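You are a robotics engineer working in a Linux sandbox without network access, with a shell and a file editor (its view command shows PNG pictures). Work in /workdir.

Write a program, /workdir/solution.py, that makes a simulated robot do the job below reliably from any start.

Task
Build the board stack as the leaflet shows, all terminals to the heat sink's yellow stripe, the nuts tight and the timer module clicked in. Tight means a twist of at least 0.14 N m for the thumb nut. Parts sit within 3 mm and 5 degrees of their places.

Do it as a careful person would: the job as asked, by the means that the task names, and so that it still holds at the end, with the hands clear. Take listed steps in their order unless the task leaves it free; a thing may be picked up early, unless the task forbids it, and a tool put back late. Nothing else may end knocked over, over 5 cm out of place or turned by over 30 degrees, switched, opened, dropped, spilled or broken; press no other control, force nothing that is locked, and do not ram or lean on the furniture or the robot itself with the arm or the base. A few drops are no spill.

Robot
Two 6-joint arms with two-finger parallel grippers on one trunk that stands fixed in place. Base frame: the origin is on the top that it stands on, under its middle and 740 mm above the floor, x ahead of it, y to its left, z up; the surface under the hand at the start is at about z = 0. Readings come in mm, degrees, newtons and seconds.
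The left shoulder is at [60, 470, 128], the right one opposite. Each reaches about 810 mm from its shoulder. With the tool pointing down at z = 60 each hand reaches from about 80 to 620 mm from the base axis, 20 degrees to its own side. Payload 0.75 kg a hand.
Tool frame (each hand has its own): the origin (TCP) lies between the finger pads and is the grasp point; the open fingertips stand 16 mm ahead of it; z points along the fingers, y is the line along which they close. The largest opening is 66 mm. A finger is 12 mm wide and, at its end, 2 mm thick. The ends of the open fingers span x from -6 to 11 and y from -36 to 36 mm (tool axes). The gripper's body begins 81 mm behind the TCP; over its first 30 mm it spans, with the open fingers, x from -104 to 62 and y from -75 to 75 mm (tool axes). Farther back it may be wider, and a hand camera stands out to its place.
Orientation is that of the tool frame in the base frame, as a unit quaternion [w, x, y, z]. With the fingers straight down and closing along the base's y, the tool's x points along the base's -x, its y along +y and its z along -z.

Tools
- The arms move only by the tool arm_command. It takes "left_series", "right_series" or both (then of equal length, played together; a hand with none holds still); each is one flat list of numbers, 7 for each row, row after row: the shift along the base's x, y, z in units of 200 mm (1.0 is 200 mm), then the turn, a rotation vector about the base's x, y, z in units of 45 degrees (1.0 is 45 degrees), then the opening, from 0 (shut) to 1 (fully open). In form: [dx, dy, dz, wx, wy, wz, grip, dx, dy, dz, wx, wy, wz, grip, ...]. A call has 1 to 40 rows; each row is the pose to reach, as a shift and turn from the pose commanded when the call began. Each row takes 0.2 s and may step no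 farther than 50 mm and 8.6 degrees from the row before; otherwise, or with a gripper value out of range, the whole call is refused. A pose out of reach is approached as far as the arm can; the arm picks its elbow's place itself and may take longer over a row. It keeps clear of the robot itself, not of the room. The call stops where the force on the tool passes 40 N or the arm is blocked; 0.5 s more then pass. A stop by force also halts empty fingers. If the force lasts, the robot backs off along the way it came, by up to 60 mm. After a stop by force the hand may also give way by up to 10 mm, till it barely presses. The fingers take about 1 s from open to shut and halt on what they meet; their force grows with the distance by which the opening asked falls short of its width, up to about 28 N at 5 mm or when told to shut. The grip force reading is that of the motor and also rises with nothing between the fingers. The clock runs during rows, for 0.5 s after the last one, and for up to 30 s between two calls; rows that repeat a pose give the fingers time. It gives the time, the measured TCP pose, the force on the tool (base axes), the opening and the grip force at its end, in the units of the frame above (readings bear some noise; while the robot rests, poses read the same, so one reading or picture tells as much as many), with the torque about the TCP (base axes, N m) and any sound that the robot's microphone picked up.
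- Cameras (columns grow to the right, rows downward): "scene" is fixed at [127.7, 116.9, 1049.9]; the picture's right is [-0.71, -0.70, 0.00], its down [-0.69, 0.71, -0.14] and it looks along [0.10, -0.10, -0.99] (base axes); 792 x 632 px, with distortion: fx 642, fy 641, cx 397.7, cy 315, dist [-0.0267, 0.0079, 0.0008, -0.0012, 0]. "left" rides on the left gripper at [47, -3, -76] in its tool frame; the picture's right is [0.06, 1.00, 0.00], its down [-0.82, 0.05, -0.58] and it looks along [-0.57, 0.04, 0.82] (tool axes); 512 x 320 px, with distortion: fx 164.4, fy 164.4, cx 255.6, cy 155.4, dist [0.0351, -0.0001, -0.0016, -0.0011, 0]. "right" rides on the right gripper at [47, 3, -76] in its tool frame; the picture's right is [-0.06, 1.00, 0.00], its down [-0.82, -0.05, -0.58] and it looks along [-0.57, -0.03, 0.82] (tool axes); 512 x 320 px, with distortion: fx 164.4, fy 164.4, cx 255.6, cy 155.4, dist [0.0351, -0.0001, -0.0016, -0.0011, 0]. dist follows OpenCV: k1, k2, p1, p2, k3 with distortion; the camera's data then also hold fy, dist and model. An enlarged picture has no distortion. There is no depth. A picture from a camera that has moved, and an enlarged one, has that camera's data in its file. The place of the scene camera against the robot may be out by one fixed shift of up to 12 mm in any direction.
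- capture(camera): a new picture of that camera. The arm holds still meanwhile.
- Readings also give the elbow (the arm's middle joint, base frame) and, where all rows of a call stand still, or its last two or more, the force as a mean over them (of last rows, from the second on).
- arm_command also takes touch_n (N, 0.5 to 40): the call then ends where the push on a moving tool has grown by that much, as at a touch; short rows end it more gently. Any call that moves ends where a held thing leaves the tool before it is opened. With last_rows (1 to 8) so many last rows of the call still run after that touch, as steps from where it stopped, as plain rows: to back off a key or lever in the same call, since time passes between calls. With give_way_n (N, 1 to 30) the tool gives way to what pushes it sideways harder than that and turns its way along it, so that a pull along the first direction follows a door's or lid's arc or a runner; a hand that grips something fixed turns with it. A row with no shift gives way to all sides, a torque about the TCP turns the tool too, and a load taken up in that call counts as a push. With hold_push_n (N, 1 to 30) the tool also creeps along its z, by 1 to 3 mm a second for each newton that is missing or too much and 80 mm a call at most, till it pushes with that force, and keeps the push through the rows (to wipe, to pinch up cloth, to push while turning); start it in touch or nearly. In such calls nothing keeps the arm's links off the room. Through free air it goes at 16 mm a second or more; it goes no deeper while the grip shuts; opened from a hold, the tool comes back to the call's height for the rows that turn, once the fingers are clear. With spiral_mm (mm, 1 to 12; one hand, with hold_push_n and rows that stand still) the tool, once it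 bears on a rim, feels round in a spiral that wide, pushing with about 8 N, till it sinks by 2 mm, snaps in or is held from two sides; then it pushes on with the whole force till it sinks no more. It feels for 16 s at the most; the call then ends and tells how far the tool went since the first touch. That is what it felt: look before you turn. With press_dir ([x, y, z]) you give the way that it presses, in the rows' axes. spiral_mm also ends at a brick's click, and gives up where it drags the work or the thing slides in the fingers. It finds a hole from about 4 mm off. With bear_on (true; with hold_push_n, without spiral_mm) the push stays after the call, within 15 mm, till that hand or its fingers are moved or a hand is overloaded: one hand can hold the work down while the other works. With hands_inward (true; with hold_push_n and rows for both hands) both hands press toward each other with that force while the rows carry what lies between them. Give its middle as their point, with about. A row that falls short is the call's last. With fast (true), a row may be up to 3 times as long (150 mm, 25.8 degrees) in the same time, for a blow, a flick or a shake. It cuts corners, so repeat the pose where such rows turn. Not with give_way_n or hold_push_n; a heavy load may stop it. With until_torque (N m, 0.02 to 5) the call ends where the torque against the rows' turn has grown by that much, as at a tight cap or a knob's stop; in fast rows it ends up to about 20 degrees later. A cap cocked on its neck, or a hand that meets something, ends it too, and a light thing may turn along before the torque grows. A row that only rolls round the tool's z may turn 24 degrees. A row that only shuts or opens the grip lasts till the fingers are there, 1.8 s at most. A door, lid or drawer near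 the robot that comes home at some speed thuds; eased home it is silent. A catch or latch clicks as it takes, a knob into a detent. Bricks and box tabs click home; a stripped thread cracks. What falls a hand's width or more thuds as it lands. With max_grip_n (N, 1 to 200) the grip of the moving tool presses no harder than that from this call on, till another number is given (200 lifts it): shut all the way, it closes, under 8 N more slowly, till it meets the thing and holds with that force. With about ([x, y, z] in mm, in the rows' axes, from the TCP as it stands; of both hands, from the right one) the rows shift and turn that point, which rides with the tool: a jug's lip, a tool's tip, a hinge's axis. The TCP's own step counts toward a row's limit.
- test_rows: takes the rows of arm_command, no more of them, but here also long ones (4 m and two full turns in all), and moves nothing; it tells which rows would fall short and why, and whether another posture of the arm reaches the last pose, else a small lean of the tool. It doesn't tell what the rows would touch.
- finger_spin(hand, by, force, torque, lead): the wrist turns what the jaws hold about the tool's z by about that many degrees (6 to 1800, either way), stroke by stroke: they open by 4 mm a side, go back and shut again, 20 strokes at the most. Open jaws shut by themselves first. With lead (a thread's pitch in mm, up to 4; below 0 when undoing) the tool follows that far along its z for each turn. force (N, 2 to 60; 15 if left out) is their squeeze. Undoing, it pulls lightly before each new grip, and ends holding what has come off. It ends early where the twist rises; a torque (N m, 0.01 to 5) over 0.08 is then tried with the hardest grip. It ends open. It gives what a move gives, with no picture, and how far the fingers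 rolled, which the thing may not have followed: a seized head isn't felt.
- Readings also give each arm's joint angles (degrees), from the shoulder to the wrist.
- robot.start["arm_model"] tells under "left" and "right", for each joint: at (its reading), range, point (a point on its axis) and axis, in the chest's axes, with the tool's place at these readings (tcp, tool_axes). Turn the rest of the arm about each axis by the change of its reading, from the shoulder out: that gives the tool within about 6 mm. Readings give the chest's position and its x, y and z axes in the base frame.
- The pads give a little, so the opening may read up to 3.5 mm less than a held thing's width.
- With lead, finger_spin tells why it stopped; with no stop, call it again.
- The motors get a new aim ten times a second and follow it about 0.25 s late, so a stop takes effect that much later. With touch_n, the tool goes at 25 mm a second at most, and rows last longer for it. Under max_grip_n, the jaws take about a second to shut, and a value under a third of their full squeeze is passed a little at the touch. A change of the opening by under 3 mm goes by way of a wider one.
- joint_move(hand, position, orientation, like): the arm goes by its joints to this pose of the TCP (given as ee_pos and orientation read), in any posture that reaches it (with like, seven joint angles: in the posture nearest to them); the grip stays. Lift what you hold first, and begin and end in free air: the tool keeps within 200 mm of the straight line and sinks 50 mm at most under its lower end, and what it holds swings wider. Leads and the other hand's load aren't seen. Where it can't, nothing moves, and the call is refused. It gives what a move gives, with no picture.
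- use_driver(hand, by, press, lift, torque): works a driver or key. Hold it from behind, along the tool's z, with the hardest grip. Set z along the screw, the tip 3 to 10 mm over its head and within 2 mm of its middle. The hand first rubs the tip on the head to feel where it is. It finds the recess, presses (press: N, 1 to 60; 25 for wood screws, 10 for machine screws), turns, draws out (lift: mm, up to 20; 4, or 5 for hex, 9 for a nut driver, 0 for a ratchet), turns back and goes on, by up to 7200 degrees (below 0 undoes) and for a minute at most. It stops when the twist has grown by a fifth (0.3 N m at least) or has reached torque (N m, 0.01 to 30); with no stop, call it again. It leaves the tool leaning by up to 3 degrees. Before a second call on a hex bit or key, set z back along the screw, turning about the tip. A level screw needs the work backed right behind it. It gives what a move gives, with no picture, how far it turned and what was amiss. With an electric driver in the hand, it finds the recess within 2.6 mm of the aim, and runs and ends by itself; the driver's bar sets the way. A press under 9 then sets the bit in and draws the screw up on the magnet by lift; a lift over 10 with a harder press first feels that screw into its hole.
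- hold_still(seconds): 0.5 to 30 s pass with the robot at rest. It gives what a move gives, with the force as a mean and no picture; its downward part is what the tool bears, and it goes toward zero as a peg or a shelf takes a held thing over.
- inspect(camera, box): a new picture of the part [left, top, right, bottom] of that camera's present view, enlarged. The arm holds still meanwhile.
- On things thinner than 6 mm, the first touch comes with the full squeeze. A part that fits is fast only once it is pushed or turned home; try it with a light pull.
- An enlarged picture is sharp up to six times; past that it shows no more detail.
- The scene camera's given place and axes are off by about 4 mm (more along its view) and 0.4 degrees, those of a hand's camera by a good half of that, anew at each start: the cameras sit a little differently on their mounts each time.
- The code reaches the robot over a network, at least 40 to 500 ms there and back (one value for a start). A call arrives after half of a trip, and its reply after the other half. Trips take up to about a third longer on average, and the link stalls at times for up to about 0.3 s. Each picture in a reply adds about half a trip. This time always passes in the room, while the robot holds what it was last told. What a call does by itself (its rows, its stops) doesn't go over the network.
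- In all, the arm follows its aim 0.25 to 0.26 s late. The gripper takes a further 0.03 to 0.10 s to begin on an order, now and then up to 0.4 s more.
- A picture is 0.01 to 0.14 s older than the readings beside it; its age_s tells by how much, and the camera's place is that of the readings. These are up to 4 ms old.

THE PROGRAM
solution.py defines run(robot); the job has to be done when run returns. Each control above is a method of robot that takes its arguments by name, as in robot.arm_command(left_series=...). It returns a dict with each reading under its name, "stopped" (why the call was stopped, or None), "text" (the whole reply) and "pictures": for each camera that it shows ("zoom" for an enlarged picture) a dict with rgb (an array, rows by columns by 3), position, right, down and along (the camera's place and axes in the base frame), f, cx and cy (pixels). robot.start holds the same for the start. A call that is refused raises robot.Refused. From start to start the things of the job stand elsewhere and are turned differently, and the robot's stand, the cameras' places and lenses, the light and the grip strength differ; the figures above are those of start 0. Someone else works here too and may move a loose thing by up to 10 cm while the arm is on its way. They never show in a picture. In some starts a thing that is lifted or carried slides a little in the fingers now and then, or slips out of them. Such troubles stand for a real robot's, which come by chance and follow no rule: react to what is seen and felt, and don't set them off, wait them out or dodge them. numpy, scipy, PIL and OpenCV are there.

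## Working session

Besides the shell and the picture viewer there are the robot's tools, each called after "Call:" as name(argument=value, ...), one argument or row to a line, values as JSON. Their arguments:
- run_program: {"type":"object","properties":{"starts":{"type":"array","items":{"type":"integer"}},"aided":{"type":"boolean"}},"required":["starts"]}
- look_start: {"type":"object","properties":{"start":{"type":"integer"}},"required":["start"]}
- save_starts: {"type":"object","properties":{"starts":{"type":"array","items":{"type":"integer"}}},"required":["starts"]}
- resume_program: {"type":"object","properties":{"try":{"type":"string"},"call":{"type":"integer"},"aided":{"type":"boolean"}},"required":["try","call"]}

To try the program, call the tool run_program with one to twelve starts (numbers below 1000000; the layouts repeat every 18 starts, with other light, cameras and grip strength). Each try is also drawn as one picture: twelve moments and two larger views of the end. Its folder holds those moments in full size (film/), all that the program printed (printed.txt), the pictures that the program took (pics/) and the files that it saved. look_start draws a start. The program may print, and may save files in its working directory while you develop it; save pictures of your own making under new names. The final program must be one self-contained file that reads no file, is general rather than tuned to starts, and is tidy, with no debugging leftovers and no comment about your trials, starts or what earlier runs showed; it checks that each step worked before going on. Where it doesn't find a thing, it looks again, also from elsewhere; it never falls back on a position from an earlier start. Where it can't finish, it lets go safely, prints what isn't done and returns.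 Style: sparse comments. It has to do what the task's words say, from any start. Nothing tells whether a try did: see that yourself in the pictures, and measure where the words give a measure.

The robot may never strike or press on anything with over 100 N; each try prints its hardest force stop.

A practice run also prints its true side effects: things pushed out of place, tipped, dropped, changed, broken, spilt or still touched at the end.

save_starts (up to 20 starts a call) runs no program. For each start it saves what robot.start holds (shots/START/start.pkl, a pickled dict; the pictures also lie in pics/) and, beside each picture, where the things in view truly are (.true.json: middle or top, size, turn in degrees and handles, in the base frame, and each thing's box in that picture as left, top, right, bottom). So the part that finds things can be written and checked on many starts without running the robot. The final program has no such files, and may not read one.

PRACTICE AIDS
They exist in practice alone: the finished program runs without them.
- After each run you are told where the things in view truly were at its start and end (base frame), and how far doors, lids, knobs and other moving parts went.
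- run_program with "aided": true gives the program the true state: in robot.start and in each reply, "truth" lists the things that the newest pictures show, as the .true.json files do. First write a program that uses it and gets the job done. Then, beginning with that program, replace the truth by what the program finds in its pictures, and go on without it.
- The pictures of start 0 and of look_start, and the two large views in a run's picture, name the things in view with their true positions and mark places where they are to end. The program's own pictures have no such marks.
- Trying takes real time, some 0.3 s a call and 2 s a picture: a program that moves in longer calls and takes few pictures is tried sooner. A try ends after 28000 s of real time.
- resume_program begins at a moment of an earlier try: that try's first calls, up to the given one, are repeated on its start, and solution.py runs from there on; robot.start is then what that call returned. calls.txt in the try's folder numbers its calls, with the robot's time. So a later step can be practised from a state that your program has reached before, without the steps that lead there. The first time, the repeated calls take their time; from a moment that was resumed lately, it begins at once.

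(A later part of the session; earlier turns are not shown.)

```bash
cd /workdir; cat src/10_math.py src/20_shape.py src/25_parts.py
```

```text
"""Builds the board stack: three boards, eight spacers, four thumb nuts and the timer module.

Lengths are in mm. A pose is a 4x4 matrix. Parts are located by fitting their edges in the
hand cameras' pictures; the same fits calibrate the arms as the job goes on.
"""
import contextlib
import functools
import itertools

import cv2
import numpy as np
from scipy.spatial import ConvexHull
from scipy.spatial.transform import Rotation

HANDS = ("left", "right")
SIDE = {"left": 1, "right": -1}
OTHER = {"left": "right", "right": "left"}
EX, EY, EZ = np.eye(3)
norm = np.linalg.norm


class Trouble(Exception):
    """A step did not work; it may at another try."""


class Mistake(Trouble):
    """A part is not where it was thought to be."""


class Slip(Trouble):
    """A part has left the fingers."""


class Lost(Exception):
    """The job cannot go on."""


# ---------------------------------------------------------------- geometry

def unit(v):
    v = np.asarray(v, float)
    return v / (norm(v, axis=-1, keepdims=True) + 1e-12)


def rot(v):
    return cv2.Rodrigues(np.asarray(v, float))[0]


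def rotvec(R):
    return Rotation.from_matrix(R).as_rotvec()


def turn(axis, degrees):
    return rot(np.asarray(axis) * np.radians(degrees))


def swing(a, b):
    """The least rotation that takes direction a to direction b."""
    c = np.cross(a, b)
    return rot(unit(c) * np.arctan2(norm(c), np.dot(a, b)))


def angle(a, b):
    return np.degrees(np.arccos(np.clip(unit(a) @ unit(b), -1, 1)))


def heading(v):
    return np.degrees(np.arctan2(v[1], v[0]))


def wrap(degrees):
    return (degrees + 180) % 360 - 180


def pose(p=(0, 0, 0), R=np.eye(3)):
    T = np.eye(4)
    T[:3, :3], T[:3, 3] = R, p
    return T


def inv(T):
    return pose(-T[:3, :3].T @ T[:3, 3], T[:3, :3].T)


def apply(T, X):
    return np.asarray(X, float) @ T[:3, :3].T + T[:3, 3]


def shifted(T, d):
    return pose(T[:3, 3] + d, T[:3, :3])


def nudged(T, x):
    return pose(T[:3, 3] + x[:3], rot(x[3:]) @ T[:3, :3])


def offset(A, B):
    """The shift and turn x for which nudged(B, x) is A."""
    return np.r_[A[:3, 3] - B[:3, 3], rotvec(A[:3, :3] @ B[:3, :3].T)]


def around(p, reach):
    """The corners of a box that reaches so far from p."""
    return np.asarray(p) + np.array(list(itertools.product((-1, 1), repeat=3))) * reach


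DOWN = np.diag([-1.0, 1.0, -1.0])


# ---------------------------------------------------------------- shapes

class Shape:
    """Boxes, upright cylinders and flat marks. Edges are sampled with an outward direction
    and a tone: 1 where the inside is brighter, -1 where darker, 0 where unknown. An edge
    with a facing counts only when it is seen from that side. Edges are sharp within slack."""

    def __init__(self, slack=0.3):
        self.slack = slack
        self.boxes, self.cylinders, self.wedges, self.sides, self.edges = [], [], [], [], []

    def add_edge(self, X, along, out, tone=0, facing=0):
        self.edges.append(np.c_[X, 0 * X + along, 0 * X + out, np.full(len(X), tone), 0 * X + facing])

    def line(self, a, b, out, n, tone=0, facing=0):
        a, b = np.array(a, float), np.array(b, float)
        self.add_edge(a + np.outer((np.arange(n) + 0.5) / n, b - a), unit(b - a), out, tone, facing)

    def rect(self, x, y, z, lx, ly, nx, ny, tone=0, far_only=False):
        centre, u, v = np.array([x, y, z]), EX * lx / 2, EY * ly / 2
        for side, span, n in ((v, u, nx), (-v, u, nx), (u, v, ny), (-u, v, ny)):
            self.line(centre + side - span, centre + side + span, unit(side), n, tone, -side * far_only)

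    def ring(self, x, y, z, r, n, tone=0):
        a = (np.arange(n) + 0.5) * 2 * np.pi / n
        out = np.c_[np.cos(a), np.sin(a), 0 * a]
        self.add_edge(out * r + (x, y, z), np.cross(EZ, out), out, tone)

    def box(self, x, y, z0, z1, lx, ly, n=0):
        self.boxes.append(((x - lx / 2, y - ly / 2, z0), (x + lx / 2, y + ly / 2, z1)))
        for sx, sy in itertools.product((-1, 1), repeat=2) if n else ():
            corner = x + sx * lx / 2, y + sy * ly / 2
            self.line((*corner, z0), (*corner, z1), (sx, sy, 0), n)

    def cylinder(self, x, y, z0, z1, r, n=0):
        self.cylinders.append((x, y, z0, z1, r))
        self.sides += [(x, y, z0 + (z1 - z0) * (i + 0.5) / n, r) for i in range(n)]

    def include(self, other, at):
        x, y, z = at
        self.boxes += [tuple(np.add(b, at)) for b in other.boxes]
        self.cylinders += [tuple(np.add(c, (x, y, z, z, 0))) for c in other.cylinders]
        self.sides += [tuple(np.add(s, (x, y, z, 0))) for s in other.sides]
        self.edges += [e + np.r_[at, np.zeros(10)] for e in other.edges]

    def samples(self, eye):
        """Rows of point, tangent, outward direction, tone and facing, as seen from eye."""
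        rows = list(self.edges)
        if self.sides:
            S = np.array(self.sides)
            d = (eye - S[:, :3]) * (1, 1, 0)
            c = np.minimum(S[:, 3] / (norm(d, axis=1) + 1e-9), 1)[:, None]
            for s in (-1, 1):
                out = unit(d) * c + s * np.cross(EZ, unit(d)) * np.sqrt(1 - c * c)
                rows.append(np.c_[S[:, :3] + out * S[:, 3:], np.tile(EZ, (len(S), 1)), out, np.zeros((len(S), 4))])
        return np.vstack(rows)

    def hides(self, X, eye, grow=-0.15):
        """Which of the points the solids hide from eye."""
        D = eye - X
        X, D = X.T.copy()[:, None], np.where(np.abs(D) < 1e-6, 1e-6, D).T.copy()[:, None]
        hidden = np.zeros(X.shape[2], bool)
        if self.boxes:
            low, high = np.array(self.boxes).transpose(1, 2, 0)[..., None]
            a, b = (low - grow - X) / D, (high + grow - X) / D
            hidden |= crosses(np.minimum(a, b).max(0), np.maximum(a, b).min(0)).any(0)
        if self.cylinders:
            x, y, z0, z1, r = np.array(self.cylinders).T[..., None]
            x, y = X[0] - x, X[1] - y
            dd, pd = D[0] ** 2 + D[1] ** 2, x * D[0] + y * D[1]
            root = np.sqrt(np.maximum(pd * pd - dd * (x * x + y * y - (r + grow) ** 2), 0))
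            a, b = (z0 - grow - X[2]) / D[2], (z1 + grow - X[2]) / D[2]
            hidden |= crosses(np.maximum((-pd - root) / dd, np.minimum(a, b)),
                              np.minimum((-pd + root) / dd, np.maximum(a, b))).any(0)
        for planes in self.wedges:
            rate = planes[:, :3] @ D[:, 0] + 1e-9
            t = (grow - planes[:, 3:] - planes[:, :3] @ X[:, 0]) / rate
            hidden |= crosses(np.where(rate < 0, t, 0).max(0), np.where(rate > 0, t, 1).min(0))
        return hidden

    def depth(self, X):
        """Distance of the points from the boxes and cylinders; negative inside."""
        X = np.asarray(X, float).T.copy()[:, None]
        outside = []
        if self.boxes:
            low, high = np.array(self.boxes).transpose(1, 2, 0)[..., None]
            outside.append(np.maximum(low - X, X - high))
        if self.cylinders:
            x, y, z0, z1, r = np.array(self.cylinders).T[..., None]
            outside.append(np.array([np.hypot(X[0] - x, X[1] - y) - r, np.maximum(z0 - X[2], X[2] - z1)]))
        depths = [(norm(np.maximum(d, 0), axis=0) + np.minimum(d.max(0), 0)).min(0) for d in outside]
        return np.min([np.full(X.shape[2], 1e6), *depths], 0)


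def crosses(enter, leave):
    return np.maximum(enter, 0) < np.minimum(leave, 1)


# The heat sink's frame lies on the table, x along it, the yellow stripe towards -y. A board's
# frame lies in its upper face, the terminals towards -y. Small parts have theirs in the middle.
STUDS = [(-63, 22), (-63, -22), (63, 22), (63, -22)]
SINK_TOP, STANDOFF_TOP, STUD_TOP = 23.5, 32.0, 94.0
PCB, SPACER_LENGTH, PITCH, TIGHT = 2.2, 24.0, 1.0, 0.14
FITTINGS_X, SOCKET_Y, SOCKET_TOP = (-32, 0, 32), 12.0, 7.0
FINGERTIP, FULL_OPENING = np.array([3.5, 0.0, 16.0]), 66.0
STROKE, LOOSE_GRIP, LIGHT_GRIP, FIRM_GRIP = 90, 26.0, 17.5, 13.0
TIMER_SEAT = pose((0, SOCKET_Y, SOCKET_TOP + 8))
LEAFLET_LEAN = 31.5


def sink_shape():
    s = Shape()
    s.box(0, 0, 0, 3, 200, 110)
    s.rect(0, 0, 0.3, 200, 110, 24, 14, -1)
    s.rect(0, 0, 3, 200, 110, 24, 14, -1, far_only=True)
    s.box(0, 0, 3, SINK_TOP, 155.7, 73.5)
    s.rect(0, 0, SINK_TOP, 155.7, 73.5, 24, 12, 1)
    s.rect(0, -33.3, SINK_TOP, 99.7, 6.5, 16, 3)
    for x, y in STUDS:
        s.box(np.sign(x) * 74, np.sign(y) * 33, 3, 12, 28, 28)
        s.cylinder(x, y, SINK_TOP, STANDOFF_TOP, 5.5)
        s.cylinder(x, y, STANDOFF_TOP, STUD_TOP - 1, 2.8, 20)
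    return s


def board_shape(fittings):
    s = Shape()
    s.box(0, 0, -PCB, 0, 140, 58)
    s.rect(0, 0, 0, 140, 58, 22, 10, far_only=True)
    s.rect(0, 0, -PCB, 140, 58, 22, 10)
    s.rect(-21, -8.5, 0, 50.3, 5.7, 10, 2, 1)
    s.rect(25, -7.7, 1, 22, 7.5, 5, 2, -1)
    for x, y in STUDS:
        s.ring(x, y, 0, 6.05, 14, 1)
        s.ring(x, y, 0, 3.45, 10)
    for x in (-23.5, 23.5):
        s.box(x, -20.3, 0, 11.7, 41.2, 12.6)
        s.rect(x, -20.3, 11.7, 41.2, 12.6, 8, 3)
    for x, fitting in zip(FITTINGS_X, fittings):
        if fitting == "coil":
            s.cylinder(x, 12, 0, 15, 13)
        elif fitting == "relay":
            s.box(x, 12, 0, 15.7, 21.9, 21.9)
            s.rect(x, 12, 15.7, 21.9, 21.9, 5, 5, 1)
        else:
            s.box(x, SOCKET_Y, 0, SOCKET_TOP, 25, 19)
            s.rect(x, SOCKET_Y, SOCKET_TOP, 25, 19, 6, 5)
            s.rect(x, 4, SOCKET_TOP, 10.2, 2.9, 5, 2, 1)
    return s


def spacer_shape():
    s = Shape()
    s.cylinder(0, 0, -12, 12, 6, 12)
    for z in (-12, 12):
        s.ring(0, 0, z, 6, 28)
        s.ring(0, 0, z, 4, 14, -1)
        s.ring(0, 0, z, 3.4, 8, -1)
    return s


def nut_shape():
    s = Shape(slack=0.9)
    s.cylinder(0, 0, -1.7, 7, 9.65, 6)
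    s.cylinder(0, 0, -7, -1.7, 6, 3)
    for z, r, n, tone in ((7, 9.65, 47, 0), (-1.7, 9.65, 47, 0), (-7, 6, 28, 0), (7, 3.3, 22, 0), (-7, 3.3, 22, 0)):
        s.ring(0, 0, z, r, n, tone)
    return s


def timer_shape():
    s = Shape(slack=0.7)
    s.box(0, 0, -7.7, 13.7, 25.8, 20.8, 7)
    s.rect(0, 0, 13.7, 25.8, 20.8, 12, 10)
    s.rect(0, 0, -7.7, 25.8, 20.8, 12, 10)
    s.rect(0, -8.95, 14.2, 10.2, 3.7, 8, 4)
    for x in (-5.1, 5.1):
        s.line((x, -10.8, -4), (x, -10.8, 14), (x, 0, 0), 6)
    s.box(0, 0, -14, -8, 17, 10)
    return s


def stud_tip_shape():
    s = Shape()
    s.cylinder(0, 0, -6.5, -1, 2.95, 8)
    s.ring(0, 0, -1, 2.95, 12)
    s.ring(0, 0, 0, 2.05, 30)
    return s


def fingertips_shape(gap):
    s = Shape()
    for side in (-1, 1):
        tip = FINGERTIP + side * (gap / 2 - 0.13) * EY
        near, far, inward = tip + 4.86 * EX, tip - 4.86 * EX, -side * EY
        s.line(far, near, inward, 12, -1)
        s.line(near + side * 2.23 * EY, near + (3.9, side * 11.26, -20), EZ, 14, -1)
        s.line(far, far + (-7.16, side * 1.98, -20), inward, 14, -1)
    return s


def finger_section(back):
    """A finger's middle and half width in x, and its inner and outer face, so far back from its tip."""
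    return FINGERTIP[0] - 0.08 * back, min(4.9 + 0.28 * back, 24), 0.1 * back, min(2.1 + 0.45 * back, 27)


def fingers_shape(gap):
    s = Shape()
    sections = [(16 - back, *finger_section(back)) for back in (0, 55, 80)]
    for side in (-1, 1):
        corners = [(x + dx, side * (gap / 2 + y), z) for z, x, half, *faces in sections for dx in (-half, half) for y in faces]
        s.wedges.append(np.unique(ConvexHull(corners).equations.round(4), axis=0))
    s.box(0, 0, -110, -70, 60, 150)
    return s


@functools.cache
def gripper_balls(gap):
    """Rows of x, y, z and radius that cover the gripper."""
    balls = [(53, 0, -79, 15), (35, 0, -84, 9), (-50, 0, -135, 16)]
    for back in (1.2, 3.5, 6.5, 10, 15, 21, 28, 36, 45, 55, 66):
        x, half, inner, outer = finger_section(back)
        r = (outer - inner) / 2
        for side, across in itertools.product((-1, 1), (-1, 0, 1)):
            balls.append((x + across * (half - 0.7 * r), side * (gap / 2 + inner + r), 16 - back, r))
    balls += [(x, y, -97, 18) for x in (-10, 12) for y in range(-63, 64, 18)]
    balls += [(x, y, z, 21) for x, z in ((-80, -135), (-97, -124)) for y in (-10, 10)]
    balls += [(0, 0, z, 38) for z in (-135, -170, -205)]
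    return np.array(balls, float)


def leaflet_shape():
    """The sheet, in a frame at the middle of its foot with z up the page."""
    s = Shape()
    s.box(5, 0, 0, 300, 10, 424)
    return s


class Kind:
    """A sort of part: its box from low to high, the point where the pads take it, its widths
    along x and y at that point, and the room that the open fingers leave round it."""

    def __init__(self, name, shape, low, high, grip, widths, room, fittings=()):
        self.name, self.shape, self.widths, self.room, self.fittings = name, shape, widths, room, fittings
        self.grip, self.foot, self.top = np.array(grip, float), -low[2], high[2]
        self.is_board, self.is_round = bool(fittings), widths[0] == widths[1]
        self.spins = range(0, 360, 15 if self.is_round else 180 if self.is_board else 90)
        grid = np.array(list(itertools.product(*(np.linspace(a, b, 2 + int((b - a) / 12))
                                                 for a, b in zip(low, high)))))
        if self.is_round:
            grid = np.array([turn(EZ, a) @ (high[0], 0, z) for a in range(0, 360, 30) for z in (low[2], high[2])])
        self.hull, self.radius = grid, norm(grid, axis=1).max()

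    def width(self, direction):
        return self.widths[int(abs(direction[1]) > abs(direction[0]))]


def board_kind(name, fittings, far_face, height):
    return Kind(name, board_shape(fittings), (-70, -29, -PCB), (70, 29, 16),
                (0, (far_face - 26.6) / 2, height), (140, far_face + 26.6), 18, fittings)


SINK, STUD_TIP, LEAFLET = sink_shape(), stud_tip_shape(), leaflet_shape()
TAN = board_kind("tan board", ("coil", "coil", "coil"), 25, 9.0)
GREEN = board_kind("green board", ("coil", "relay", "coil"), 23, 9.0)
BLUE = board_kind("blue board", ("relay", "socket", "relay"), 21.5, 7.0)
SPACER = Kind("spacer", spacer_shape(), (-6, -6, -12), (6, 6, 12), (0, 0, 4), (12, 12), 16)
NUT = Kind("thumb nut", nut_shape(), (-10, -10, -7), (10, 10, 7), (0, 0, 4), (20, 20), 14)
TIMER = Kind("timer module", timer_shape(), (-13, -10.5, -14), (13, 10.5, 14), (0, 0, 5), (26, 21), 20)


class Part:
    def __init__(self, kind, T):
        self.kind, self.T, self.home, self.fitted, self.failures = kind, T, T, False, 0

    @property
    def p(self):
        return self.T[:3, 3]

    def hides(self, p, view):
        """Whether the part is on the view's line of sight through p."""
        eye, beyond = apply(inv(self.T), [view.T[:3, 3], view.at_height(view.project(p), -5)])
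        return self.kind.shape.hides(beyond[None], eye, 3)[0]
```

```bash
cd /workdir; cat src/30_view.py src/35_spot.py src/40_kin.py
```

```text
# ---------------------------------------------------------------- pictures

def camera_pose(picture):
    R = np.array([picture["right"], picture["down"], picture["along"]]).T
    return pose(picture["position"], Rotation.from_matrix(R).as_matrix())


def pick_pixels(image, uv):
    uv = uv.astype(np.float32)
    return cv2.remap(image, uv[..., 0], uv[..., 1], cv2.INTER_LINEAR, borderMode=cv2.BORDER_REPLICATE)


class View:
    """An undistorted picture, the camera's pose T and the things known to stand in the way."""

    def __init__(self, picture, T, blockers=()):
        self.picture, self.rgb = picture, np.asarray(picture["rgb"])
        self.f, self.centre = picture["f"], np.array([picture["cx"], picture["cy"]])
        self.T, self.blockers = T, list(blockers)
        self.size = np.array(self.rgb.shape[1::-1])
        level = cv2.GaussianBlur(self.rgb.astype(np.float32), (0, 0), 0.8) / 120
        grey = level.mean(2, keepdims=True)
        self.tones = np.dstack([grey, 1.5 * (level - grey)])

    @staticmethod
    def pixels(picture, T, X):
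        P = apply(inv(T), X)
        return P[..., :2] / np.maximum(P[..., 2:], 1) * picture["f"] + (picture["cx"], picture["cy"])

    def project(self, X):
        return self.pixels(self.picture, self.T, X)

    def rays(self, uv):
        xy = (np.asarray(uv, float) - self.centre) / self.f
        return unit(np.concatenate([xy, np.ones_like(xy[..., :1])], -1) @ self.T[:3, :3].T)

    def at_height(self, uv, z):
        d = self.rays(uv)
        return self.T[:3, 3] + d * (z - self.T[2, 3]) / np.minimum(d[..., 2:], -1e-3)

    def scale(self, p):
        """Pixels to the mm at p."""
        return self.f / max(apply(inv(self.T), p)[2], 1)

    def shows(self, X, margin=3):
        X = np.atleast_2d(X)
        uv = self.project(X)
        seen = ((uv > margin) & (uv < self.size - 1 - margin)).all(1)
        for shape, T, grow in self.blockers:
            seen[seen] = ~shape.hides(apply(inv(T), X[seen]), apply(inv(T), self.T[:3, 3]), grow)
        return seen

    def outline(self, shape, T):
        """The visible edge samples: their numbers, points, pixels, outward normals and tones."""
        eye = apply(inv(T), self.T[:3, 3])
        S = shape.samples(eye)
        facing = ((eye - S[:, :3]) * S[:, 10:]).sum(1) >= 0
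        index = np.flatnonzero(facing & self.shows(apply(T, S[:, :3])))
        index = index[~shape.hides(S[index, :3], eye)]
        S = S[index]
        X = apply(T, S[:, :3])
        uv = self.project(X)
        normal = unit(self.project(X + 0.01 * S[:, 3:6] @ T[:3, :3].T) - uv)[:, ::-1] * (1, -1)
        out = self.project(X + 0.01 * S[:, 6:9] @ T[:3, :3].T) - uv
        normal *= np.where((normal * out).sum(1) < 0, -1, 1)[:, None]
        return index, X, uv, normal, S[:, 9]

    def contrast(self, uv, normal, tone, half=1.0):
        """Strength of an edge across the normals at the pixels uv[sample, candidate]."""
        n = half * normal[:, None]
        step = pick_pixels(self.tones, uv - n) - pick_pixels(self.tones, uv + n)
        return norm(step, axis=2) * (step[..., 0] * tone[:, None] >= 0)

    def find_edges(self, uv, normal, tone, reach):
        """For each sample, how far along its normal the likeliest edge lies, and its strength."""
        s = np.arange(-np.ceil(reach) - 1, np.ceil(reach) + 1.1, 0.5)
        g = self.contrast(uv[:, None] + s[:, None] * normal[:, None], normal, tone)
        peak = (g[:, 1:-1] >= g[:, :-2]) & (g[:, 1:-1] > g[:, 2:]) & (g[:, 1:-1] > 0.025)
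        score = peak * g[:, 1:-1] / (g[:, 1:-1] + 0.1) * np.exp(-0.7 * (s[1:-1] / reach) ** 2)
        i, k = np.arange(len(uv)), score.argmax(1) + 1
        a, b, c = g[i, k - 1], g[i, k], g[i, k + 1]
        fine = np.clip(0.25 * (a - c) / np.minimum(a - 2 * b + c, -1e-9), -0.25, 0.25)
        return s[k] + fine, b * peak[i, k - 1]

    def slide(self, shape, T, reach):
        """T shifted across the view, by up to reach mm, to where the outline matches best."""
        _, X, uv, normal, tone = self.outline(shape, T)
        if len(X) < 8:
            return T
        scale = self.f / apply(inv(self.T), X)[:, 2]
        step = max(1.5 / np.median(scale), reach / 16)
        g = np.arange(-reach, reach + step / 2, step)
        moves = np.stack(np.meshgrid(g, g), -1).reshape(-1, 2)
        at = uv[:, None] + scale[:, None, None] * moves
        half = max(1.0, 0.7 * step * np.median(scale))
        across = self.contrast(at, normal, tone, half)
        along = self.contrast(at, normal[:, ::-1] * (1, -1), 0 * tone, half)
        g = np.maximum(across - along, 0)
        score = (g / (g + 0.1)).mean(0) * (1 - 0.08 * (moves ** 2).sum(1) / reach ** 2)
        return shifted(T, self.T[:3, :2] @ moves[score.argmax()])


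class Fit:
    """A shape's pose fitted to its edges in some views.

    spread is how far the pose may lie from the guess: three shifts (mm) and three turns
    (degrees), along the given axes. share is the part of the outline that found an edge."""

    def __init__(self, views, shape, guess, spread, reach=2.0, start=None, axes=np.eye(3)):
        self.T = guess if start is None else start
        weight = np.kron(np.eye(2), axes.T) / np.r_[spread[:3], np.radians(spread[3:])][:, None]
        prior = weight.T @ weight
        self.info, self.share, self.count = prior, 0.0, 0
        for fraction in (1, 0.7, 0.5, 0.3, 0.2, 0.1, 0, 0):
            rows = [r for r in (self.match(v, shape, reach * fraction) for v in views) if r]
            if not rows:
                return
            J, miss, strength, window = (np.concatenate(c) for c in zip(*rows))
            pull, x = offset(guess, self.T), np.zeros(6)
            for _ in range(4):
                left = miss - J @ x
                w = strength / (strength + 0.08) / (1 + (left / (0.3 * window)) ** 2) ** 2 / (0.45 * window) ** 2
                self.info = J.T @ (w[:, None] * J) + prior
                x = np.linalg.solve(self.info, J.T @ (w * miss) + prior @ pull)
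            self.T = nudged(self.T, x)
        good = (strength > 0.035) & (np.abs(miss - J @ x) < 0.45 * window)
        self.count, self.share = int(good.sum()), float(good.mean())

    def match(self, view, shape, reach):
        _, X, uv, normal, tone = view.outline(shape, self.T)
        if len(X) < 6:
            return None
        P = apply(inv(view.T), X)
        window = max(2.2, max(reach, shape.slack) * view.f / np.median(P[:, 2]))
        miss, strength = view.find_edges(uv, normal, tone, window)
        g = np.c_[normal, -(normal * P[:, :2]).sum(1) / P[:, 2]] * view.f / P[:, 2:] @ view.T[:3, :3].T
        return np.c_[g, np.cross(X - self.T[:3, 3], g)], miss, strength, np.full(len(X), window)

    def error(self, p):
        """The likely error (mm) of the place of the point p, which rides with the shape."""
        J = np.c_[np.eye(3), np.cross(np.eye(3), p - self.T[:3, 3]).T]
        return float(np.sqrt(np.trace(J @ np.linalg.solve(self.info, J.T))))


# ---------------------------------------------------------------- finding things

def straightened(picture):
    K = np.array([[picture["f"], 0, picture["cx"]], [0, picture["f"], picture["cy"]], [0, 0, 1]])
    lens = K.copy()
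    lens[1, 1] = picture.get("fy", picture["f"])
    dist = np.array(picture.get("dist", np.zeros(5)), float)
    return {**picture, "rgb": cv2.undistort(np.asarray(picture["rgb"]), lens, dist, None, K)}


def grid_points(xs, ys, z=0.0):
    return np.stack(np.meshgrid(xs, ys, [z]), -1).reshape(-1, 3).astype(float)


CELL = 4
TABLE = grid_points(np.arange(-140, 660, CELL), np.arange(-600, 600, CELL))


@functools.cache
def board_pattern(kind, yaw):
    """Kernels that weigh a plan view for the board's bare ends, terminals and fittings."""
    def kernel(*patches):
        X = np.vstack([grid_points(np.arange(x - w, x + w + 1), np.arange(y - h, y + h + 1)) for x, y, w, h in patches])
        X = X @ turn(EZ, yaw).T
        return (np.histogram2d(X[:, 1], X[:, 0], [np.arange(-25.5, 26) * CELL] * 2)[0] / len(X)).astype(np.float32)

    rim = kernel((-84, 0, 5, 25), (84, 0, 5, 25), (0, 42, 60, 4), (0, -44, 60, 4))
    pattern = [(kind, kernel((-59, 0, 9, 24), (59, 0, 9, 24)) - rim), ("terminals", kernel((0, -20, 42, 5)) - rim)]
    return pattern + [(name, kernel(*[(x, 12, 9, 9) for x, f in zip(FITTINGS_X, kind.fittings) if f == name]) - rim)
                      for name in ("coil", "relay") if name in kind.fittings]


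def table_colour(views):
    """The commonest light, greyish colour where the views meet the table."""
    X = grid_points(np.arange(40, 420, 6), np.arange(-420, 420, 6))
    rgb = np.vstack([v.rgb[tuple(v.project(X[v.shows(X)]).astype(int).T[::-1])] for v in views]) + 1.0
    hue = np.log(rgb[:, ::2] / rgb[:, 1:2])
    keep = (rgb[:, 1] > 0.6 * np.percentile(rgb[:, 1], 90)) & (np.abs(hue) < 0.35).all(1)
    rgb, hue = rgb[keep], hue[keep]
    centre = np.median(hue[hue[:, 0] <= np.percentile(hue[:, 0], 60)], 0)
    for _ in range(4):
        near = norm(hue - centre, axis=1) < 0.05
        centre = hue[near].mean(0)
    return np.median(rgb[near], 0)


class Blob:
    """A patch of a mask: its middle at a given height, and its size (mm) across the view."""

    def __init__(self, view, pixels, z):
        self.pixels = pixels
        self.p = view.at_height(pixels.mean(0), z)
        ray = self.p - view.T[:3, 3]
        flat = (view.rays(pixels) * norm(ray) @ swing(EZ, unit(ray) + 1e-6))[:, :2]
        self.area = len(pixels) / view.scale(self.p) ** 2 * (unit(ray) @ view.T[:3, 2])
        self.width, self.length = np.sort(cv2.minAreaRect(flat.astype(np.float32))[1]) + 1 / view.scale(self.p)
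        centre, (u, v), yaw = cv2.minAreaRect(view.at_height(pixels, z)[:, :2].astype(np.float32))
        self.footprint = pose([*centre, z], turn(EZ, yaw + 90 * (u < v)))
        self.span = max(u, v), min(u, v)
        self.whole = (pixels.min(0) > 0).all() and (pixels.max(0) < view.size - 1).all()


class Colours:
    """A view's colours against the table's: red and blue as log ratios to green, and lightness."""

    def __init__(self, view, table):
        self.view = view
        level = np.log((cv2.GaussianBlur(view.rgb.astype(np.float32), (0, 0), 0.6) / table + 0.04) / 1.04)
        level = level.astype(np.float32)
        self.red, self.blue = level[..., 0] - level[..., 1], level[..., 2] - level[..., 1]
        self.light = level.max(2)
        self.grain = float(np.clip(view.scale(view.at_height(view.size / 2, 0)), 0.4, 12))
        red, blue, light = self.red, self.blue, self.light
        self.bare = (np.abs(red) < 0.05) & (np.abs(blue) < 0.1) & (light > -0.5)
        self.dark = (light < -0.55) & (np.hypot(red, blue) < 0.22)
        self.yellow = (blue < -0.55) & (red > 0.05) & (red < 0.42) & (light > -0.25)
        self.gleam = light - self.background(light)
        self.pale = (red - self.background(red) > 0.035) & (red < 0.17) & (np.abs(blue + 0.04) < 0.12) & (self.gleam > -0.15)

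    def background(self, channel):
        size = (int(70 * self.grain) | 1,) * 2
        weight = self.bare.astype(np.float32)
        return cv2.blur(channel * weight, size) / (cv2.blur(weight, size) + 0.01)

    def share(self, mask, X):
        """Which of the points show the mask; nan where they are out of sight."""
        seen = self.view.shows(X)
        out = np.full(len(X), np.nan)
        out[seen] = mask[tuple(np.round(self.view.project(X[seen])).astype(int).T[::-1])]
        return out

    def blobs(self, mask, z, close=0.0, least=20):
        mask = mask.astype(np.uint8)
        for operation, mm in ((cv2.MORPH_OPEN, 0.8), (cv2.MORPH_CLOSE, close)):
            k = int(mm * self.grain) | 1
            mask = cv2.morphologyEx(mask, operation, cv2.getStructuringElement(cv2.MORPH_ELLIPSE, (k, k)))
        count, labels, stats, _ = cv2.connectedComponentsWithStats(mask)
        return [Blob(self.view, np.argwhere(labels == i)[:, ::-1], z) for i in range(1, count)
                if stats[i, cv2.CC_STAT_AREA] > max(6, 0.3 * least * self.grain ** 2)]

    def stripes(self):
        return [b.footprint for b in self.blobs(self.yellow | (self.blue < -0.3) & (self.red > 0.05) & (self.light > -0.1), SINK_TOP, 7)
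                if 60 < b.span[0] < 125 and b.span[1] < 20]

    def boards(self, possible):
        """Where each board's pattern of colours fits best, with how well it does."""
        red, blue, light = self.red, self.blue, self.light
        green = (red < -0.12) & (blue < -0.12) & (light > -1.2)
        masks = {TAN: ((red > 0.11) & (red < 0.36) & (blue < -0.1) & (blue > -0.55) & (light > -0.6), 8),
                 GREEN: (green, 8), BLUE: ((blue > 0.2) & (red < 0) & (light > -0.5), 10), "terminals": (green, 16),
                 "coil": ((red > 0.16) & (light < -0.1), 19), "relay": ((red > 0.03) & (red < 0.2) & (blue < -0.05) & (light > -0.3), 21)}
        seen = TABLE[self.view.shows(TABLE + 10 * EZ)]
        if not len(seen):
            return []
        xs, ys = (np.arange(a - 20, b + 21, CELL) for a, b in zip(seen.min(0)[:2], seen.max(0)[:2]))
        X = grid_points(xs, ys)
        layers = {name: np.nan_to_num(self.share(mask, X + z * EZ)).reshape(len(ys), -1).astype(np.float32)
                  for name, (mask, z) in masks.items()}
        allowed, found = possible(X + 10 * EZ), []
        for kind in (TAN, GREEN, BLUE):
            if min(layers[kind].sum(), layers["terminals"].sum()) < 12:
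                continue
            scores = []
            for yaw in range(0, 360, 10):
                ends, terminals, *fittings = (np.maximum(cv2.filter2D(layers[name], -1, kernel, borderType=0), 0)
                                              for name, kernel in board_pattern(kind, yaw))
                scores.append(((ends + 0.02) * terminals * np.mean(fittings, 0)).ravel() ** (1 / 3) * allowed)
            yaw, at = np.unravel_index(np.argmax(scores), np.shape(scores))
            found.append((scores[yaw][at], Part(kind, pose(X[at] + 9 * EZ, turn(EZ, 10 * yaw)))))
        return sorted(found, key=lambda f: -f[0])

    def parts(self, possible):
        """Rough guesses at the parts in view, at places that possible(points) allows."""
        red, blue, light = self.red, self.blue, self.light
        found, covered = [], np.zeros(red.shape, np.uint8)
        for score, part in self.boards(possible):
            if score > 0.3 and all(norm(part.p - other.p) > 55 for other in found):
                found.append(part)
                hull = self.view.project(apply(part.T, part.kind.hull * (1.05, 1.1, 1)))
                cv2.fillConvexPoly(covered, cv2.convexHull(hull.astype(np.int32)), 1)
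        brass = (blue < -0.36) & (red > 0.1) & (red < 0.45) & (light > -0.95)
        for kind, mask, area, length, width in ((TIMER, (red > 0.47) & (light > -0.45), (260, 1150), 48, 15),
                                                (NUT, brass, (130, 520), 31, 11),
                                                (SPACER, self.pale, (45, 430), 36, 7)):
            for b in self.blobs(mask, kind.foot + 2, 1.5, area[0]):
                u, v = b.pixels.T
                if not (area[0] < b.area < area[1] and b.length < length and b.width > width and b.whole):
                    continue
                if covered[v, u].mean() > 0.6 or not possible(b.p[None])[0]:
                    continue
                if kind is SPACER and np.percentile(self.gleam[v, u], 90) < 0.1:
                    continue
                found.append(Part(kind, pose(b.p)))
                cv2.fillConvexPoly(covered, cv2.convexHull(b.pixels.astype(np.int32)), 1)
        return found


def find_sink(colours):
    """The best fit of the heat sink to a yellow stripe in view, or None."""
    view, fits = colours.view, []
    for stripe, flip, along in itertools.product(colours.stripes(), (0, 180), (-12, 0, 12)):
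        T = stripe @ pose(R=turn(EZ, flip)) @ pose((along, 33.3, -SINK_TOP))
        fits.append(Fit([view], SINK, T, (20, 20, 8, 2, 2, 6), 5, view.slide(SINK, T, 8)))
    return max((f for f in fits if f.share > 0.5), key=lambda f: f.count, default=None)


def find_leaflet(all_colours, sink):
    """The pose of the leaflet: where a sheet's outline best parts pale from not pale."""
    lean = turn(EY, LEAFLET_LEAN)
    along, up = np.linspace(-200, 200, 21), np.linspace(10, 110, 6)
    inside = np.array([(0, y, 9) for y in along] + [(0, s * 202, z) for z in up for s in (-1, 1)]) @ lean.T
    outside = inside + np.array([(-14, 0, -8)] * len(along) + [(0, s * 20, 0) for _ in up for s in (-1, 1)])
    sheets = [c.pale & (c.light > 0.05) for c in all_colours]

    def best(middle, reach, step, yaws):
        feet = middle + grid_points(*[np.arange(-reach, reach + 1, step)] * 2)
        scores = np.zeros((len(yaws), len(feet)))
        for (i, yaw), (c, sheet) in itertools.product(enumerate(yaws), zip(all_colours, sheets)):
            a, b = (c.share(sheet, (feet[:, None] + X @ turn(EZ, yaw).T).reshape(-1, 3)) for X in (inside, outside))
            scores[i] += np.nan_to_num(a - b).reshape(len(feet), -1).sum(1)
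        i, k = np.nonzero(scores >= scores.max() - 1)
        return feet[k].mean(0), yaws[i].mean()

    foot, yaw = best(sink[:3, 3] + 200 * EX, 130, 13, np.arange(-15, 16, 5))
    foot, yaw = best(foot, 12, 4, yaw + np.arange(-4, 5, 2))
    return pose(foot, turn(EZ, yaw) @ lean)


def resting_poses(kind, guess):
    """Groups of ways that a part may lie at a rough guess, the likely ones first."""
    def turned(R, z, yaws):
        return [pose((*guess[:2, 3], z), turn(EZ, yaw) @ R) for yaw in yaws]

    if kind.is_board:
        tilts = [(EZ, 0, 2), (EZ, 0, 16)] + [(a, s * d, 11) for a, d in ((EX, 17), (EY, 8), (EX + EY, 8), (EX - EY, 8))
                                             for s in (-1, 1)]
        return [[T for axis, tilt, z in tilts for T in turned(turn(axis, tilt), z, [heading(guess[:3, 0]) + yaw])]
                for yaw in (0, 7, -7, 180)]
    if kind is SPACER:
        return [turned(np.eye(3), 12, [0]) + turned(np.eye(3), 18, [0]), turned(turn(EY, 90), 6, range(0, 180, 20))]
    if kind is NUT:
        return [turned(np.eye(3), 9, [0]) + turned(turn(EY, 180), 9, [0]), turned(turn(EY, 90), 10, range(0, 360, 24))]
    sides = ((EX, 90, 10.5), (EX, -90, 10.5), (EY, 90, 13), (EY, -90, 13), (EX, 180, 14))
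    return [turned(np.eye(3), 14, range(0, 360, 20)),
            [T for axis, tilt, z in sides for T in turned(turn(axis, tilt), z, range(0, 360, 30))]]


def mark_shows(colours, T):
    """Whether the timer's yellow mark is where this pose puts it."""
    X = np.array([(x, -9, 14.2) for x in (-3, 0, 3)] + [(x, -11, z) for x in (-2, 2) for z in (-2, 4, 10)])
    eye = apply(inv(T), colours.view.T[:3, 3])
    X = X[(unit(eye - X) * ([EZ] * 3 + [-EY] * 6)).sum(1) > 0.25]
    seen = colours.share((colours.blue < -0.5) & (colours.red < 0.45), apply(T, X)) if len(X) else np.zeros(0)
    if np.isfinite(seen).any():
        return np.nanmean(seen) > 0.6
    return np.nansum(colours.share(colours.yellow, apply(T, TIMER.hull * 0.8))) < 2


def fit_part(colours, kind, guess):
    """The best fit of a resting part near a rough guess, or None."""
    view, best = colours.view, None
    spread, reach = ((15, 15, 10, 12, 12, 10), 5) if kind.is_board else ((8, 8, 4, 1, 1, 20), 2)
    for poses in resting_poses(kind, guess):
        for T in poses:
            T = pose(view.at_height(view.project(guess[:3, 3]), T[2, 3]), T[:3, :3])
            fit = Fit([view], kind.shape, T, spread, reach, view.slide(kind.shape, T, 9))
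            if fit.share > 0.4:
                fit = Fit([view], kind.shape, T, spread, reach / 2, fit.T)
            if (best is None or fit.share > best.share) and (kind is not TIMER or mark_shows(colours, fit.T)):
                best = fit
        if best and best.share > 0.72:
            break
    return best if best and best.share > 0.55 and best.count > 25 else None


def refit(view, kind, T, doubt, tilt=2.0):
    """The fit of a part that should be at T, within doubt mm and tilt degrees."""
    fits = [Fit([view], kind.shape, T, [doubt] * 3 + [tilt, tilt, 4], reach, start)
            for start in (T, view.slide(kind.shape, T, 1.5 * doubt)) for reach in (0.7, 2)]
    return max(fits, key=lambda f: f.share)


# ---------------------------------------------------------------- arms

class Chain:
    """An arm's kinematics. Its angles: azimuth, shoulder, elbow, forearm roll, wrist, tool roll."""

    def __init__(self, start, hand):
        model, moving = start["arm_model"][hand], [0, 1, 3, 4, 5, 6]
        chest = pose(start["chest position"], np.array(start["chest axes"]).T)
        point = apply(chest, model["point"])[moving]
        axis = np.array(model["axis"])[moving] @ chest[:3, :3].T
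        tool = chest @ pose(model["tcp"], Rotation.from_matrix(np.array(model["tool_axes"]).T).as_matrix())
        self.shoulder = point[1]
        self.length = norm([point[2] - point[1], point[4] - point[2], tool[:3, 3] - point[4]], axis=1)
        q = self.angles(tool)
        side = np.cross(EZ, point[4] - point[1])
        sign = np.sign((axis * [EZ, side, side, point[4] - point[2], side, tool[:3, 2]]).sum(1))
        room = np.radians(np.array(model["range"]) - np.array(model["at"])[:, None])[moving]
        self.limits = np.sort(q[:, None] + sign[:, None] * room)

    def angles(self, T):
        a, b, c = self.length
        w = T[:3, 3] - c * T[:3, 2] - self.shoulder
        elbow = np.arccos(np.clip((w @ w - a * a - b * b) / (2 * a * b), -1, 1))
        azimuth = np.arctan2(w[1], w[0])
        lift = np.arctan2(norm(w[:2]), w[2]) - np.arctan2(b * np.sin(elbow), a + b * np.cos(elbow))
        W = (rot(EZ * azimuth) @ rot(EY * (lift + elbow))).T @ T[:3, :3]
        return np.array([azimuth, lift, elbow, np.arctan2(W[1, 2], W[0, 2]),
                         np.arccos(np.clip(W[2, 2], -1, 1)), np.arctan2(W[2, 1], -W[2, 0])])

    def links(self, q):
        """The elbow, the wrist and the tool's pose."""
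        base = rot(EZ * q[0])
        elbow = self.shoulder + (base @ rot(EY * q[1]))[:, 2] * self.length[0]
        R = base @ rot(EY * (q[1] + q[2]))
        wrist = elbow + R[:, 2] * self.length[1]
        R = R @ rot(EZ * q[3]) @ rot(EY * q[4]) @ rot(EZ * q[5])
        return elbow, wrist, pose(wrist + R[:, 2] * self.length[2], R)

    def tool(self, q):
        return self.links(q)[2]
```

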